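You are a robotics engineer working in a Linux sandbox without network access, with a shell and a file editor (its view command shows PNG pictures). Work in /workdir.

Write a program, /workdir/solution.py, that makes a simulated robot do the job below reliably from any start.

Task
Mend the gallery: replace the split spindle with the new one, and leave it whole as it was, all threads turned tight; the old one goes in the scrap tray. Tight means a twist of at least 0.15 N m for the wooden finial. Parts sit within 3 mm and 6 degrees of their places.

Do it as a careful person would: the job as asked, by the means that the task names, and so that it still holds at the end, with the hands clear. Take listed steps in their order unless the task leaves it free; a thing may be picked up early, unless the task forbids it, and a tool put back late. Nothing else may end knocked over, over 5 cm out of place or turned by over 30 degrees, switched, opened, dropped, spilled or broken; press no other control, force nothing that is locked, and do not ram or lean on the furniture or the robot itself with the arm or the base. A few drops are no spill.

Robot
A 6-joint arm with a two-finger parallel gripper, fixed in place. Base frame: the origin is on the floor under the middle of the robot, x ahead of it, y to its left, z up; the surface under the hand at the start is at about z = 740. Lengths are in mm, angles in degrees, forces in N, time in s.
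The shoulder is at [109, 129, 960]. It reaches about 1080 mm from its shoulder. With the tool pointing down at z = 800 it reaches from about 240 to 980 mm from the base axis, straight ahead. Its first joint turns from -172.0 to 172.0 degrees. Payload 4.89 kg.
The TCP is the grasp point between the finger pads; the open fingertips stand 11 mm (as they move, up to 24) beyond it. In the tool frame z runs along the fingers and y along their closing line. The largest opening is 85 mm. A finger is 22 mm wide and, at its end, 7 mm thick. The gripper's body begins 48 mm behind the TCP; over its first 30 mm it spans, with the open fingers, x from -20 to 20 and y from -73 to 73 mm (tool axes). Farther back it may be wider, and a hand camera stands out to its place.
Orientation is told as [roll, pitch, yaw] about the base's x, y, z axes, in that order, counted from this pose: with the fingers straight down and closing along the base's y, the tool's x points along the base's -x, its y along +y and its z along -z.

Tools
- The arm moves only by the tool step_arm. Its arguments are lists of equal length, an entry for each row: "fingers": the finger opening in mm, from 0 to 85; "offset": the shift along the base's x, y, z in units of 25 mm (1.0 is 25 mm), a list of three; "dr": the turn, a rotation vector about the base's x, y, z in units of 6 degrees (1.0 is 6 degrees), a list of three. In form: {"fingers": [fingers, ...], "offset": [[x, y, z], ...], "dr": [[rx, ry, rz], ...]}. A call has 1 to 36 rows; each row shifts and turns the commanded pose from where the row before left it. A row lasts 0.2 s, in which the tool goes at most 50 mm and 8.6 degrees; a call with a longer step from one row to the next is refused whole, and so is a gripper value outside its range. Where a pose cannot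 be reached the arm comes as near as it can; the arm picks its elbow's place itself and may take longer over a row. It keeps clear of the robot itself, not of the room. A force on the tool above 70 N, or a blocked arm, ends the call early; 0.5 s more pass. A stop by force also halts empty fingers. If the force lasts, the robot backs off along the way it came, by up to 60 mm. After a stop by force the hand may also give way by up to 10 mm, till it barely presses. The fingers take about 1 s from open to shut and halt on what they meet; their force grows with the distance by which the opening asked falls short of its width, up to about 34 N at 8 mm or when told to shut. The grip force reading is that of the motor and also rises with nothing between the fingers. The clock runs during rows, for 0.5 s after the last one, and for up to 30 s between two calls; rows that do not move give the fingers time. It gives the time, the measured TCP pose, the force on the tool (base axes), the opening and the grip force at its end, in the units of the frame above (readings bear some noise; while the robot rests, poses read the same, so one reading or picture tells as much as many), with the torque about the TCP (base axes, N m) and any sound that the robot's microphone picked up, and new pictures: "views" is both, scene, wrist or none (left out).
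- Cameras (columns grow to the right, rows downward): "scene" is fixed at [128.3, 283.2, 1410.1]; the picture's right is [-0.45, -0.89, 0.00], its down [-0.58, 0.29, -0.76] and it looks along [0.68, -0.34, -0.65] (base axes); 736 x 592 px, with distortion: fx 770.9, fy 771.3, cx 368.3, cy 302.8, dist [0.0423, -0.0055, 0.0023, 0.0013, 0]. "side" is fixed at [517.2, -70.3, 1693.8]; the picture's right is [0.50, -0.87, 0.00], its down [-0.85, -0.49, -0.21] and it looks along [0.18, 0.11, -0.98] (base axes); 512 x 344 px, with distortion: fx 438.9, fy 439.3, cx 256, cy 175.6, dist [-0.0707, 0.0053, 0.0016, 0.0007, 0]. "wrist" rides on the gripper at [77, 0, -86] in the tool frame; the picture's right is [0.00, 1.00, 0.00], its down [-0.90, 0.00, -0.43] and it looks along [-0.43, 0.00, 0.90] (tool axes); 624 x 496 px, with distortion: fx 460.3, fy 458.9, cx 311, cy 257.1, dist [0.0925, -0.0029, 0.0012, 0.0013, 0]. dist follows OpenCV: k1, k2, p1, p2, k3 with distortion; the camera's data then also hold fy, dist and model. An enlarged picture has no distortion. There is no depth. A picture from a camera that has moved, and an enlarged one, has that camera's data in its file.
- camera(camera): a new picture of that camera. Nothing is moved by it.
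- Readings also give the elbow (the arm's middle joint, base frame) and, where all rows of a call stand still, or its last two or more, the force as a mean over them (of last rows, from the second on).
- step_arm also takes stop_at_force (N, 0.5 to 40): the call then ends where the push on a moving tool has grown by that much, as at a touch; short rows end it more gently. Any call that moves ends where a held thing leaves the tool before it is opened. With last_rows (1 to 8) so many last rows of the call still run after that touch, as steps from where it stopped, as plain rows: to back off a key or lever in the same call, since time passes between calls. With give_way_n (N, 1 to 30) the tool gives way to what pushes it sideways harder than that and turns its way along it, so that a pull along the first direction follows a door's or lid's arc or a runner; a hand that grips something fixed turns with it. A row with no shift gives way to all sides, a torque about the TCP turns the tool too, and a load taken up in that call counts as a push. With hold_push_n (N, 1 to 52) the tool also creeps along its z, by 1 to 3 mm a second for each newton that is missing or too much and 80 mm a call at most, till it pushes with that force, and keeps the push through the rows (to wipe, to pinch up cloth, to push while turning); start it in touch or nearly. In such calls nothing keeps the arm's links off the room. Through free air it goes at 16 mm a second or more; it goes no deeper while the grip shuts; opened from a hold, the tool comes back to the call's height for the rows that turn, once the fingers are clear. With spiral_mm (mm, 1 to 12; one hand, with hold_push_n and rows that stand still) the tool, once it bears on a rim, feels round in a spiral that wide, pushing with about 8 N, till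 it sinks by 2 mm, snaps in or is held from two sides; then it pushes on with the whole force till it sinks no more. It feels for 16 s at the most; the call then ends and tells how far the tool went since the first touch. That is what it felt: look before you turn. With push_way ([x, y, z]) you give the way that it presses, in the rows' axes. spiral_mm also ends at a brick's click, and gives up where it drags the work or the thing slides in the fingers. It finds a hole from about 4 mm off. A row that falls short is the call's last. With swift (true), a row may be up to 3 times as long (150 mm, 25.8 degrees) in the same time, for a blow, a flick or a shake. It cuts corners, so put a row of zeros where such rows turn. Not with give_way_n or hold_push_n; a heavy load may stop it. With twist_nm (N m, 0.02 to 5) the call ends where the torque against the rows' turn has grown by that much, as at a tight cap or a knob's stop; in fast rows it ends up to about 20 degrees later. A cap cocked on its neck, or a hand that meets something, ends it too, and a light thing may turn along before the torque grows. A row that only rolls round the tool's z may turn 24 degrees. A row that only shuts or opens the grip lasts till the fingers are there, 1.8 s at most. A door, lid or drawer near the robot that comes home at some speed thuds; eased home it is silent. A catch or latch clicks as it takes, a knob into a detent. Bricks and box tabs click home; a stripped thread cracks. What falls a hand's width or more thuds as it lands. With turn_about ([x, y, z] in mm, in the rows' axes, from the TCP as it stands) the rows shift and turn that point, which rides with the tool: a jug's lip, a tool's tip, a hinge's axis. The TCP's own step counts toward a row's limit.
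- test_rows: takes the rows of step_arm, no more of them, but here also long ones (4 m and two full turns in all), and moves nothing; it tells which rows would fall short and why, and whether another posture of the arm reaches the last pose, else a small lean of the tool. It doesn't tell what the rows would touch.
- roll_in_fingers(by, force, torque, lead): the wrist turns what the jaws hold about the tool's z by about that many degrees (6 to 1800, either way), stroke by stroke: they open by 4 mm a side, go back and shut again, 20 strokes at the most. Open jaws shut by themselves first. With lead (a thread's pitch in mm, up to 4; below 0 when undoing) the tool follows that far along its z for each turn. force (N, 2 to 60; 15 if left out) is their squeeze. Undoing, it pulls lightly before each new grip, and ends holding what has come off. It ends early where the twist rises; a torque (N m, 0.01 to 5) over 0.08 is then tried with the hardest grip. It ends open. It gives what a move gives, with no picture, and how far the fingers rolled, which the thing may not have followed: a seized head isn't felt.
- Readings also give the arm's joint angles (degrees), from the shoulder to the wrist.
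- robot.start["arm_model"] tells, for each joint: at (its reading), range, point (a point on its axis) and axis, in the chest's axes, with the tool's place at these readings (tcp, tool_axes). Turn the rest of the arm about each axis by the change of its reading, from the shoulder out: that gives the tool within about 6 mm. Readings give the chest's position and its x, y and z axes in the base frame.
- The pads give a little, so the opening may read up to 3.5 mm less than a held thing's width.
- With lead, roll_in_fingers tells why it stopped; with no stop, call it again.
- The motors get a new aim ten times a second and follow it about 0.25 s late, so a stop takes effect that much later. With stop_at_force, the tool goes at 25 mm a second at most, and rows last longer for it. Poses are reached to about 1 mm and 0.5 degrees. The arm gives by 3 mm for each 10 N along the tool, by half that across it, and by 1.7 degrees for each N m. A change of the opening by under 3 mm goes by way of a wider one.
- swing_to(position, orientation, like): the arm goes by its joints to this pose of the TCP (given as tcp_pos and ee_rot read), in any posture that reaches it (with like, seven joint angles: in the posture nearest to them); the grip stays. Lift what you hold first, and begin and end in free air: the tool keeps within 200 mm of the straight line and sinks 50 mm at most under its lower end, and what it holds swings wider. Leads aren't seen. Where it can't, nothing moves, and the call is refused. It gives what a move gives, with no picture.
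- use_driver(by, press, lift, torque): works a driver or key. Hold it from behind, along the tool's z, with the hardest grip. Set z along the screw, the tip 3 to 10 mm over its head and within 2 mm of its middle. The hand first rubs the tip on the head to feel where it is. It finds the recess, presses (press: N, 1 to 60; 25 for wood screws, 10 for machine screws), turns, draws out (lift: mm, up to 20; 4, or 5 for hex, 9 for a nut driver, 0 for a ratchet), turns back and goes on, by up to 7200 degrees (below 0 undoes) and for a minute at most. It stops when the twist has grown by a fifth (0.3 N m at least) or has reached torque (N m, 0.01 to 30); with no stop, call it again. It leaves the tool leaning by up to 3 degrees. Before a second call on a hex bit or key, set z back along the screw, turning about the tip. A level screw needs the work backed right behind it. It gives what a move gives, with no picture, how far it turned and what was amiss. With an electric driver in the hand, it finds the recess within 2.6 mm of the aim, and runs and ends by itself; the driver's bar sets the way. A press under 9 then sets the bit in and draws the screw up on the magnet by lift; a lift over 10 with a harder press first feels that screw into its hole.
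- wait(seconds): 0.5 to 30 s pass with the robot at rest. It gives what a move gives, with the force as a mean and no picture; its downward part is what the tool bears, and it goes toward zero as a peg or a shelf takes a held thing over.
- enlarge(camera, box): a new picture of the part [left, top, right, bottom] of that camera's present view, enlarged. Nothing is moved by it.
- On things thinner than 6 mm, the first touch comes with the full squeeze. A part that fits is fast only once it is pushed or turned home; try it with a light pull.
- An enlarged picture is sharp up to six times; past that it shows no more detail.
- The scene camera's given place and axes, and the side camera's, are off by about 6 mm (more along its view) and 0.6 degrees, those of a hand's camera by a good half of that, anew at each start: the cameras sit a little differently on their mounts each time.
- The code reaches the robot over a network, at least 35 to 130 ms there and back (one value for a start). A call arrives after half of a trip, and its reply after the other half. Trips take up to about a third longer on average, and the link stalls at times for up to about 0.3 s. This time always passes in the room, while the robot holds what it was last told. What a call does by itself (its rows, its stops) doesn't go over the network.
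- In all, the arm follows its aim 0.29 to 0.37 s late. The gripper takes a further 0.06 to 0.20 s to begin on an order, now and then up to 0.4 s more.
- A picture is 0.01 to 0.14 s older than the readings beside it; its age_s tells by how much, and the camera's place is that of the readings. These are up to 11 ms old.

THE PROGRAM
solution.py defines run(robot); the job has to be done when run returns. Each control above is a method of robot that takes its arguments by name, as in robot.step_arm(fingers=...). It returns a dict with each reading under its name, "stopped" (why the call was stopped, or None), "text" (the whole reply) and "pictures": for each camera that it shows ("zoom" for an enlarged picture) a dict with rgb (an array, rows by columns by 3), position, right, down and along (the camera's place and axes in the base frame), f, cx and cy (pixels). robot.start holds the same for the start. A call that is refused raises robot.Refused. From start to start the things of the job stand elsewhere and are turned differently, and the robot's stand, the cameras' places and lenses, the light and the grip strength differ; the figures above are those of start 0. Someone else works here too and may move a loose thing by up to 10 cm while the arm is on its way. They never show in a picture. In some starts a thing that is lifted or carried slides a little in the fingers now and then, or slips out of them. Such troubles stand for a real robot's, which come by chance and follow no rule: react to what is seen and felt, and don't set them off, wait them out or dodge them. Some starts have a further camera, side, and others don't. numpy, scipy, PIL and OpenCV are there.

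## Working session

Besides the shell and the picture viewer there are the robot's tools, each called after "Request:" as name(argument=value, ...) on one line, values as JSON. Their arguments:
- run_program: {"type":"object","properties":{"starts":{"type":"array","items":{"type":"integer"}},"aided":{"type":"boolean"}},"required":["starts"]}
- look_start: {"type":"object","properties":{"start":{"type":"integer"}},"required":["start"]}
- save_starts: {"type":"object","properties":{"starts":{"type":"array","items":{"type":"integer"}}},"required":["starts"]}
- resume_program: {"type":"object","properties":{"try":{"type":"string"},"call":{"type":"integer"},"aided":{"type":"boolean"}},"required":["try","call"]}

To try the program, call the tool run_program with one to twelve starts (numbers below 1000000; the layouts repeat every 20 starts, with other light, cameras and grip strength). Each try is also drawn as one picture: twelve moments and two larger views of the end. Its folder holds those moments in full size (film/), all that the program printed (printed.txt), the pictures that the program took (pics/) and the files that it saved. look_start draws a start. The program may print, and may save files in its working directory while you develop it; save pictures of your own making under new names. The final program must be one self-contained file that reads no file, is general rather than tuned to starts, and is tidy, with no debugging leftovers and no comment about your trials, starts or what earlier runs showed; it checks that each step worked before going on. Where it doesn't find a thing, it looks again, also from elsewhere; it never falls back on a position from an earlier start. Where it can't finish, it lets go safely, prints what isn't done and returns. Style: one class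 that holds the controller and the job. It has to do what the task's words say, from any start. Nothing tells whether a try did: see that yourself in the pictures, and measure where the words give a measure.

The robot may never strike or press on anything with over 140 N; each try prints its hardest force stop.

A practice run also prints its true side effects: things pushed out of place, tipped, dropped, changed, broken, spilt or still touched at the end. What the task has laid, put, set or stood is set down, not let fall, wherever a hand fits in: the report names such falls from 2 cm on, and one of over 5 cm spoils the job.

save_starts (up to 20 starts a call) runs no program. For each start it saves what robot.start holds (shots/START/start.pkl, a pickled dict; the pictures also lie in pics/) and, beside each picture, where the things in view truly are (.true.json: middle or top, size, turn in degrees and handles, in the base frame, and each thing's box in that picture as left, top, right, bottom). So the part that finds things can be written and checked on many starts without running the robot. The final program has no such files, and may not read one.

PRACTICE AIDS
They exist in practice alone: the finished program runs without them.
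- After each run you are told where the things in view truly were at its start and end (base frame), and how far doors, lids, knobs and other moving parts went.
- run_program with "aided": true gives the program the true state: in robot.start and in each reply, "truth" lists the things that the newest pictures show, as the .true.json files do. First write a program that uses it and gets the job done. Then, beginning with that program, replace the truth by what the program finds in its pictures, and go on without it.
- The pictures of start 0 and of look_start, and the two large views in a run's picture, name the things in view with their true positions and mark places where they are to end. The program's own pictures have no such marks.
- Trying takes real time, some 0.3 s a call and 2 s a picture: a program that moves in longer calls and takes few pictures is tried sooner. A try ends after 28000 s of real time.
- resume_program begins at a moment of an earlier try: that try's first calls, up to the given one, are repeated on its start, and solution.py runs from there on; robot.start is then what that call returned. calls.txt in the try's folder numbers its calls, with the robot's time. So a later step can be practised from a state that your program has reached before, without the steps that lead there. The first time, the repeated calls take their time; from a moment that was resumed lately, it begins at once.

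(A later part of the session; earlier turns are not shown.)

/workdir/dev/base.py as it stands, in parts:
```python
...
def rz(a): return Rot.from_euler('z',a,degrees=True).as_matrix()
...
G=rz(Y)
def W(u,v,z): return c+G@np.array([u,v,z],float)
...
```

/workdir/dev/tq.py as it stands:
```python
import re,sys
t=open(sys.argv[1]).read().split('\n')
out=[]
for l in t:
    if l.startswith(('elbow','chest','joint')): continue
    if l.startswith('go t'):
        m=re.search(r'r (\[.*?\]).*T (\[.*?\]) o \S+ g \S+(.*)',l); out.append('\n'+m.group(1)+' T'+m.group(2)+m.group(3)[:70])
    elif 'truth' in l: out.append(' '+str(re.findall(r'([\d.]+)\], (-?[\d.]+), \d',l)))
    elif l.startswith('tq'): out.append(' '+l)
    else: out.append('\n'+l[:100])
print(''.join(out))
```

Request:
resume_program(try="010_start0", call=310, aided=true)

```text
start 0: the program ran to its end; ended at 815 s after 202 calls; force stops 0; side effects: none; picture: runs/012_start0/film.png
truly, at the start (base frame, mm): spindle middle [639.0, 146.0, 803.0], turned -45.0 degrees; spindle middle [491.0, 124.0, 794.0], turned -45.0 degrees; spindle middle [689.0, 95.0, 803.0], turned -45.0 degrees; spindle middle [715.0, 70.0, 803.0], turned -45.0 degrees; spindle middle [740.0, 45.0, 803.0], turned -45.0 degrees; gallery hand rail middle [689.0, 95.0, 848.0], turned -45.0 degrees; wooden finial middle [612.0, 173.0, 875.0], turned -45.0 degrees; wooden finial middle [767.0, 18.0, 875.0], turned -45.0 degrees; split spindle middle [664.0, 121.0, 803.0], turned -45.0 degrees; scrap tray top [810.0, -124.0, 744.0], turned -45.0 degrees; scrap tray middle [810.0, -124.0, 753.0], turned -45.0 degrees
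truly, at the end (base frame, mm): spindle middle [638.0, 146.0, 803.0], turned -45.0 degrees; spindle middle [664.0, 121.0, 803.0], turned -45.0 degrees; spindle middle [689.0, 95.0, 803.0], turned -45.0 degrees; spindle middle [715.0, 70.0, 803.0], turned -45.0 degrees; spindle middle [740.0, 44.0, 803.0], turned -45.0 degrees; gallery hand rail middle [689.0, 95.0, 848.0], turned -45.0 degrees; wooden finial middle [612.0, 173.0, 875.0], turned -30.0 degrees; wooden finial middle [767.0, 18.0, 875.0], turned -49.0 degrees; split spindle middle [817.0, -120.0, 751.0], turned -48.0 degrees; scrap tray top [810.0, -124.0, 744.0], turned -45.0 degrees; gallery leaflet middle [913.0, 178.0, 873.0], turned -60.0 degrees; scrap tray middle [810.0, -124.0, 753.0], turned -45.0 degrees
1, 875.0], -49.0, 0, [855.0, 896.0])]
go t 780.3 uvz [-109.7    0.1  883.2] err [ 0.4 -0.2 -0.1] r [0.1, -0.3, 5.7] F [ 2.1  3.8 -0.3] T [0.03, -0.01, -0.2] o 23.1 g 33.6 
tq -0.043
   truth [('wooden', [-109.6, 0.1, 875.0], -41.0, 0, [855.0, 896.0]), ('wooden', [109.6, 0.1, 875.0], -49.0, 0, [855.0, 896.0])]
go t 784.4 uvz [-109.7    0.1  883.2] err [ 0.4 -0.2 -0.1] r [0.2, -0.4, 7.4] F [ 1.8  3.2 -0.1] T [-0.23, -0.14, -0.15] o 23.1 g 33.6 
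tq -0.063
   truth [('wooden', [-109.6, 0.1, 875.0], -39.0, 0, [855.0, 896.0]), ('wooden', [109.6, 0.1, 875.0], -49.0, 0, [855.0, 896.0])]
go t 788.5 uvz [-109.7    0.1  883.2] err [ 0.4 -0.2 -0.1] r [0.2, -0.4, 8.7] F [0.7 0.  0.8] T [0.09, 0.02, -0.2] o 23.1 g 33.9 
tq -0.087
   truth [('wooden', [-109.6, 0.1, 875.0], -38.0, 0, [855.0, 896.0]), ('wooden', [109.6, 0.1, 875.0], -49.0, 0, [855.0, 896.0])]
go t 792.7 uvz [-109.7    0.1  883.2] err [ 0.4 -0.2 -0.1] r [0.2, -0.4, 10.4] F [-2.8  2.  -0.2] T [-0.14, -0.01, -0.12] o 23.1 g 33.7 
tq -0.033
   truth [('wooden', [-109.6, 0.1, 875.0], -36.0, 0, [855.0, 896.0]), ('wooden', [109.6, 0.1, 875.0], -49.0, 0, [855.0, 896.0])]
go t 796.8 uvz [-109.8    0.1  883.2] err [ 0.4 -0.1 -0.1] r [0.1, -0.4, 11.7] F [-0.4 -0.2  2.6] T [0.17, 0.03, -0.12] o 23.1 g 33.7 
tq -0.023
   truth [('wooden', [-109.6, 0.1, 875.0], -35.0, 0, [855.0, 896.0]), ('wooden', [109.6, 0.1, 875.0], -49.0, 0, [855.0, 896.0])]
go t 801.0 uvz [-109.8    0.1  883.2] err [ 0.4 -0.1 -0.1] r [0.0, -0.4, 13.6] F [-0.3  0.6  0.2] T [-0.13, -0.04, -0.08] o 23.1 g 33.7 
tq -0.043
   truth [('wooden', [-109.6, 0.1, 875.0], -33.0, 0, [855.0, 896.0]), ('wooden', [109.6, 0.1, 875.0], -49.0, 0, [855.0, 896.0])]
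go t 805.1 uvz [-109.8    0.1  883.2] err [ 0.4 -0.1 -0.1] r [0.0, -0.4, 14.9] F [2.  2.7 0.8] T [-0.05, -0.02, -0.08] o 23.1 g 33.1 
tq -0.047
   truth [('wooden', [-109.6, 0.1, 875.0], -31.0, 0, [855.0, 896.0]), ('wooden', [109.6, 0.1, 875.0], -49.0, 0, [855.0, 896.0])]
go t 809.2 uvz [-109.8    0.1  883.2] err [ 0.4 -0.1 -0.1] r [0.1, -0.4, 16.3] F [ 0.7  0.7 -0.3] T [-0.05, -0.05, -0.07] o 23.1 g 34.2 
tq -0.02
   truth [('wooden', [-109.6, 0.1, 875.0], -30.0, 0, [855.0, 896.0]), ('wooden', [109.6, 0.1, 875.0], -49.0, 0, [855.0, 896.0])]
grip t 813.6 uvz [-109.8    0.1  883.2] err [ 0.4 -0.1 -0.1] r [0.1, -0.4, 16.4] F [-0.02 -0.1   0.13] T [0.0, -0.02, 0.0] o 35.5 g 0.0 
go t 815.1 uvz [-110.2   -0.1  932.6] err [-0.1  0.  -0.7] r [0.1, -0.5, 16.4] F [-0.8  0.4 -0.9] T [0.05, 0.01, -0.03] o 35.5 g 0.1
```

```bash
cd /workdir; python3 dev/tq.py runs/012_start0/printed.txt
```

```text
 t 574.8 uvz [110.2   0.1 930.4] err [0. 0. 0.] r [-1.0, -0.5, -10.8] F [-0.1  0.2  0.6] T [0.02, -0
[0.4 0.8 0.7] T[0.02, 0.03, -0.01] 
fix [0.3 0.8 0.5]
[-0.5  1.4 -0.7] T[-0.02, -0.03, -0.03] 
grip t 584.7 uvz [109.   -0.1 884.9] err [-0.8  0.6 -0.1] r [-0.2, -0.3, 141.0] F [-0.37 -0.91  0.16
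[-1.  -0.4 -1.1] T[0.08, -0.08, 0.02]  [('877.0', '155.0'), ('877.0', '155.0')]
grip t 589.6 uvz [109.8  -0.3 885.1] err [-0.3 -0.1  0.1] r [-0.2, -0.3, -159.1] F [-0.8  -0.8  -0.8
[-0.4 -0.6 -1.1] T[0.01, 0.0, 0.03] 
grip t 594.3 uvz [110.3   0.2 884.2] err [ 0.4 -0.1 -0.8] r [-0.2, -0.3, 141.0] F [0.38 0.33 0.04] T
[ 0.4  0.  -1.8] T[-0.05, 0.04, -0.01]  [('877.0', '155.0'), ('876.0', '-145.0')]
grip t 599.2 uvz [109.3   0.1 884.7] err [-0.4  0.5 -0.3] r [-0.3, -0.2, -159.2] F [ 0.89 -0.14 -0.4
[ 0.4 -0.5 -1.1] T[-0.06, -0.02, 0.0] 
grip t 604.1 uvz [110.7   0.  884.4] err [ 0.5 -0.5 -0.6] r [-0.1, -0.3, 140.8] F [0.94 1.23 0.08] T
[0. 0. 0.] T[-0.04, -0.05, -0.04] stopped in row 13: the torque grew by the amount asked; the commanded [('877.0', '155.0'), ('875.0', '-29.0')] tq -0.015
[-0.1  0.   0. ] T[0.04, -0.01, 0.11]  tq 0.053 [('877.0', '155.0'), ('875.0', '-30.0')]
[ 0.   0.  -0.1] T[-0.02, -0.04, 0.11]  tq 0.063 [('877.0', '155.0'), ('875.0', '-32.0')]
[ 0.   0.1 -0.1] T[0.01, 0.04, 0.18]  tq 0.057 [('877.0', '155.0'), ('875.0', '-33.0')]
[ 0.1  0.2 -0.1] T[-0.05, -0.09, 0.18]  tq 0.06 [('877.0', '155.0'), ('875.0', '-35.0')]
[ 0.1  0.2 -0.1] T[0.0, 0.13, 0.15]  tq 0.05 [('877.0', '155.0'), ('875.0', '-36.0')]
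[ 0.1  0.2 -0.1] T[-0.01, -0.05, 0.19]  tq 0.07 [('877.0', '155.0'), ('875.0', '-38.0')]
[ 0.1  0.2 -0.2] T[0.03, 0.1, 0.19]  tq 0.063 [('877.0', '155.0'), ('875.0', '-39.0')]
[ 0.1  0.3 -0.2] T[0.01, -0.02, 0.25]  tq 0.097 [('877.0', '155.0'), ('875.0', '-41.0')]
[ 0.2  0.3 -0.2] T[-0.02, -0.03, 0.26]  tq 0.083 [('877.0', '155.0'), ('875.0', '-42.0')]
[ 0.1  0.1 -0.2] T[0.05, 0.13, 0.29]  tq 0.147 [('877.0', '155.0'), ('875.0', '-43.0')]
[ 0.1  0.1 -0.2] T[0.05, 0.09, 0.29]  tq 0.143 [('877.0', '155.0'), ('875.0', '-45.0')]
[ 0.1  0.1 -0.2] T[0.03, -0.03, 0.26]  tq 0.157 [('877.0', '155.0'), ('875.0', '-46.0')]
[ 0.2  0.1 -0.2] T[-0.08, -0.11, 0.33]  tq 0.157 [('877.0', '155.0'), ('875.0', '-48.0')]
[ 0.2  0.1 -0.2] T[0.1, 0.03, 0.29]  tq 0.147 [('877.0', '155.0'), ('875.0', '-49.0')]
grip t 670.3 uvz [110.    0.7 883.7] err [ 0.2  0.1 -0.3] r [0.0, -0.3, -129.2] F [ 0.26 -0.32 -0.02
[-1.1  0.7  0.2] T[0.01, 0.02, -0.03] 
[-0.3  0.5 -1.2] T[0.01, -0.01, 0.0] 
[-0.3  0.5 -1.2] T[-0.01, -0.01, 0.0] 
time: 727.0
tcp_pos: [611.5, 173.3, 883.3]
ee_rot: [0.0, -0.3, 6.3]
force: [0.2, -0.1, -0.5]
mean force: [-0.03, 0.16, 0.0]
ft_torque: [-0.01, 0.01, 0.01]
opening: 35.0
grasp_force: 0.1
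fingers rolled: 557.0
strokes: 6
stopped: the twist at the wrist rose to the torque asked for [('875.0', '-39.0'), ('875.0', '-49.0')]
grip t 728.5 uvz [-110.1   -0.1  883.3] err [0. 0. 0.] r [0.0, -0.3, 6.4] F [ 0.01 -0.1   0.12] T [-
[0. 0. 0.] T[-0.15, 0.01, 0.22]  tq 0.06 [('875.0', '-39.0'), ('875.0', '-49.0')]
[0. 0. 0.] T[0.1, 0.02, 0.14]  tq 0.097 [('875.0', '-40.0'), ('875.0', '-49.0')]
[0. 0. 0.] T[-0.13, -0.03, 0.27]  tq 0.06 [('875.0', '-41.0'), ('875.0', '-49.0')]
[0. 0. 0.] T[-0.12, -0.04, 0.23]  tq 0.09 [('875.0', '-42.0'), ('875.0', '-49.0')]
[0. 0. 0.] T[0.02, 0.12, 0.2]  tq 0.08 [('875.0', '-42.0'), ('875.0', '-49.0')]
[0. 0. 0.] T[-0.12, 0.01, 0.22]  tq 0.067 [('875.0', '-43.0'), ('875.0', '-49.0')]
[0.1 0.1 0. ] T[0.04, 0.09, 0.23]  tq 0.08 [('875.0', '-44.0'), ('875.0', '-49.0')]
[0.1 0.1 0. ] T[0.18, -0.07, 0.21]  tq 0.097 [('875.0', '-44.0'), ('875.0', '-49.0')]
grip t 761.2 uvz [-110.1    0.1  883.3] err [0.1 0.1 0. ] r [0.0, -0.3, -1.4] F [-0.17 -0.17 -0.11] 
grip t 762.6 uvz [-110.1    0.   883.3] err [0.1 0.  0. ] r [0.0, -0.3, -1.5] F [ 0.01 -0.03  0.3 ] 
[0.1 0.  0.1] T[-0.09, -0.02, -0.2]  tq 0.003 [('875.0', '-44.0'), ('875.0', '-49.0')]
[0.1 0.  0.1] T[0.02, 0.1, -0.22]  tq -0.093 [('875.0', '-44.0'), ('875.0', '-49.0')]
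[0.3 0.  0. ] T[0.06, 0.0, -0.25]  tq -0.033 [('875.0', '-43.0'), ('875.0', '-49.0')]
[ 0.4 -0.2 -0.1] T[-0.13, -0.08, -0.23]  tq -0.05 [('875.0', '-42.0'), ('875.0', '-49.0')]
[ 0.4 -0.2 -0.1] T[0.03, -0.01, -0.2]  tq -0.043 [('875.0', '-41.0'), ('875.0', '-49.0')]
[ 0.4 -0.2 -0.1] T[-0.23, -0.14, -0.15]  tq -0.063 [('875.0', '-39.0'), ('875.0', '-49.0')]
[ 0.4 -0.2 -0.1] T[0.09, 0.02, -0.2]  tq -0.087 [('875.0', '-38.0'), ('875.0', '-49.0')]
[ 0.4 -0.2 -0.1] T[-0.14, -0.01, -0.12]  tq -0.033 [('875.0', '-36.0'), ('875.0', '-49.0')]
[ 0.4 -0.1 -0.1] T[0.17, 0.03, -0.12]  tq -0.023 [('875.0', '-35.0'), ('875.0', '-49.0')]
[ 0.4 -0.1 -0.1] T[-0.13, -0.04, -0.08]  tq -0.043 [('875.0', '-33.0'), ('875.0', '-49.0')]
[ 0.4 -0.1 -0.1] T[-0.05, -0.02, -0.08]  tq -0.047 [('875.0', '-31.0'), ('875.0', '-49.0')]
[ 0.4 -0.1 -0.1] T[-0.05, -0.05, -0.07]  tq -0.02 [('875.0', '-30.0'), ('875.0', '-49.0')]
grip t 813.6 uvz [-109.8    0.1  883.2] err [ 0.4 -0.1 -0.1] r [0.1, -0.4, 16.4] F [-0.02 -0.1   0.1
[-0.1  0.  -0.7] T[0.05, 0.01, -0.03] 
```

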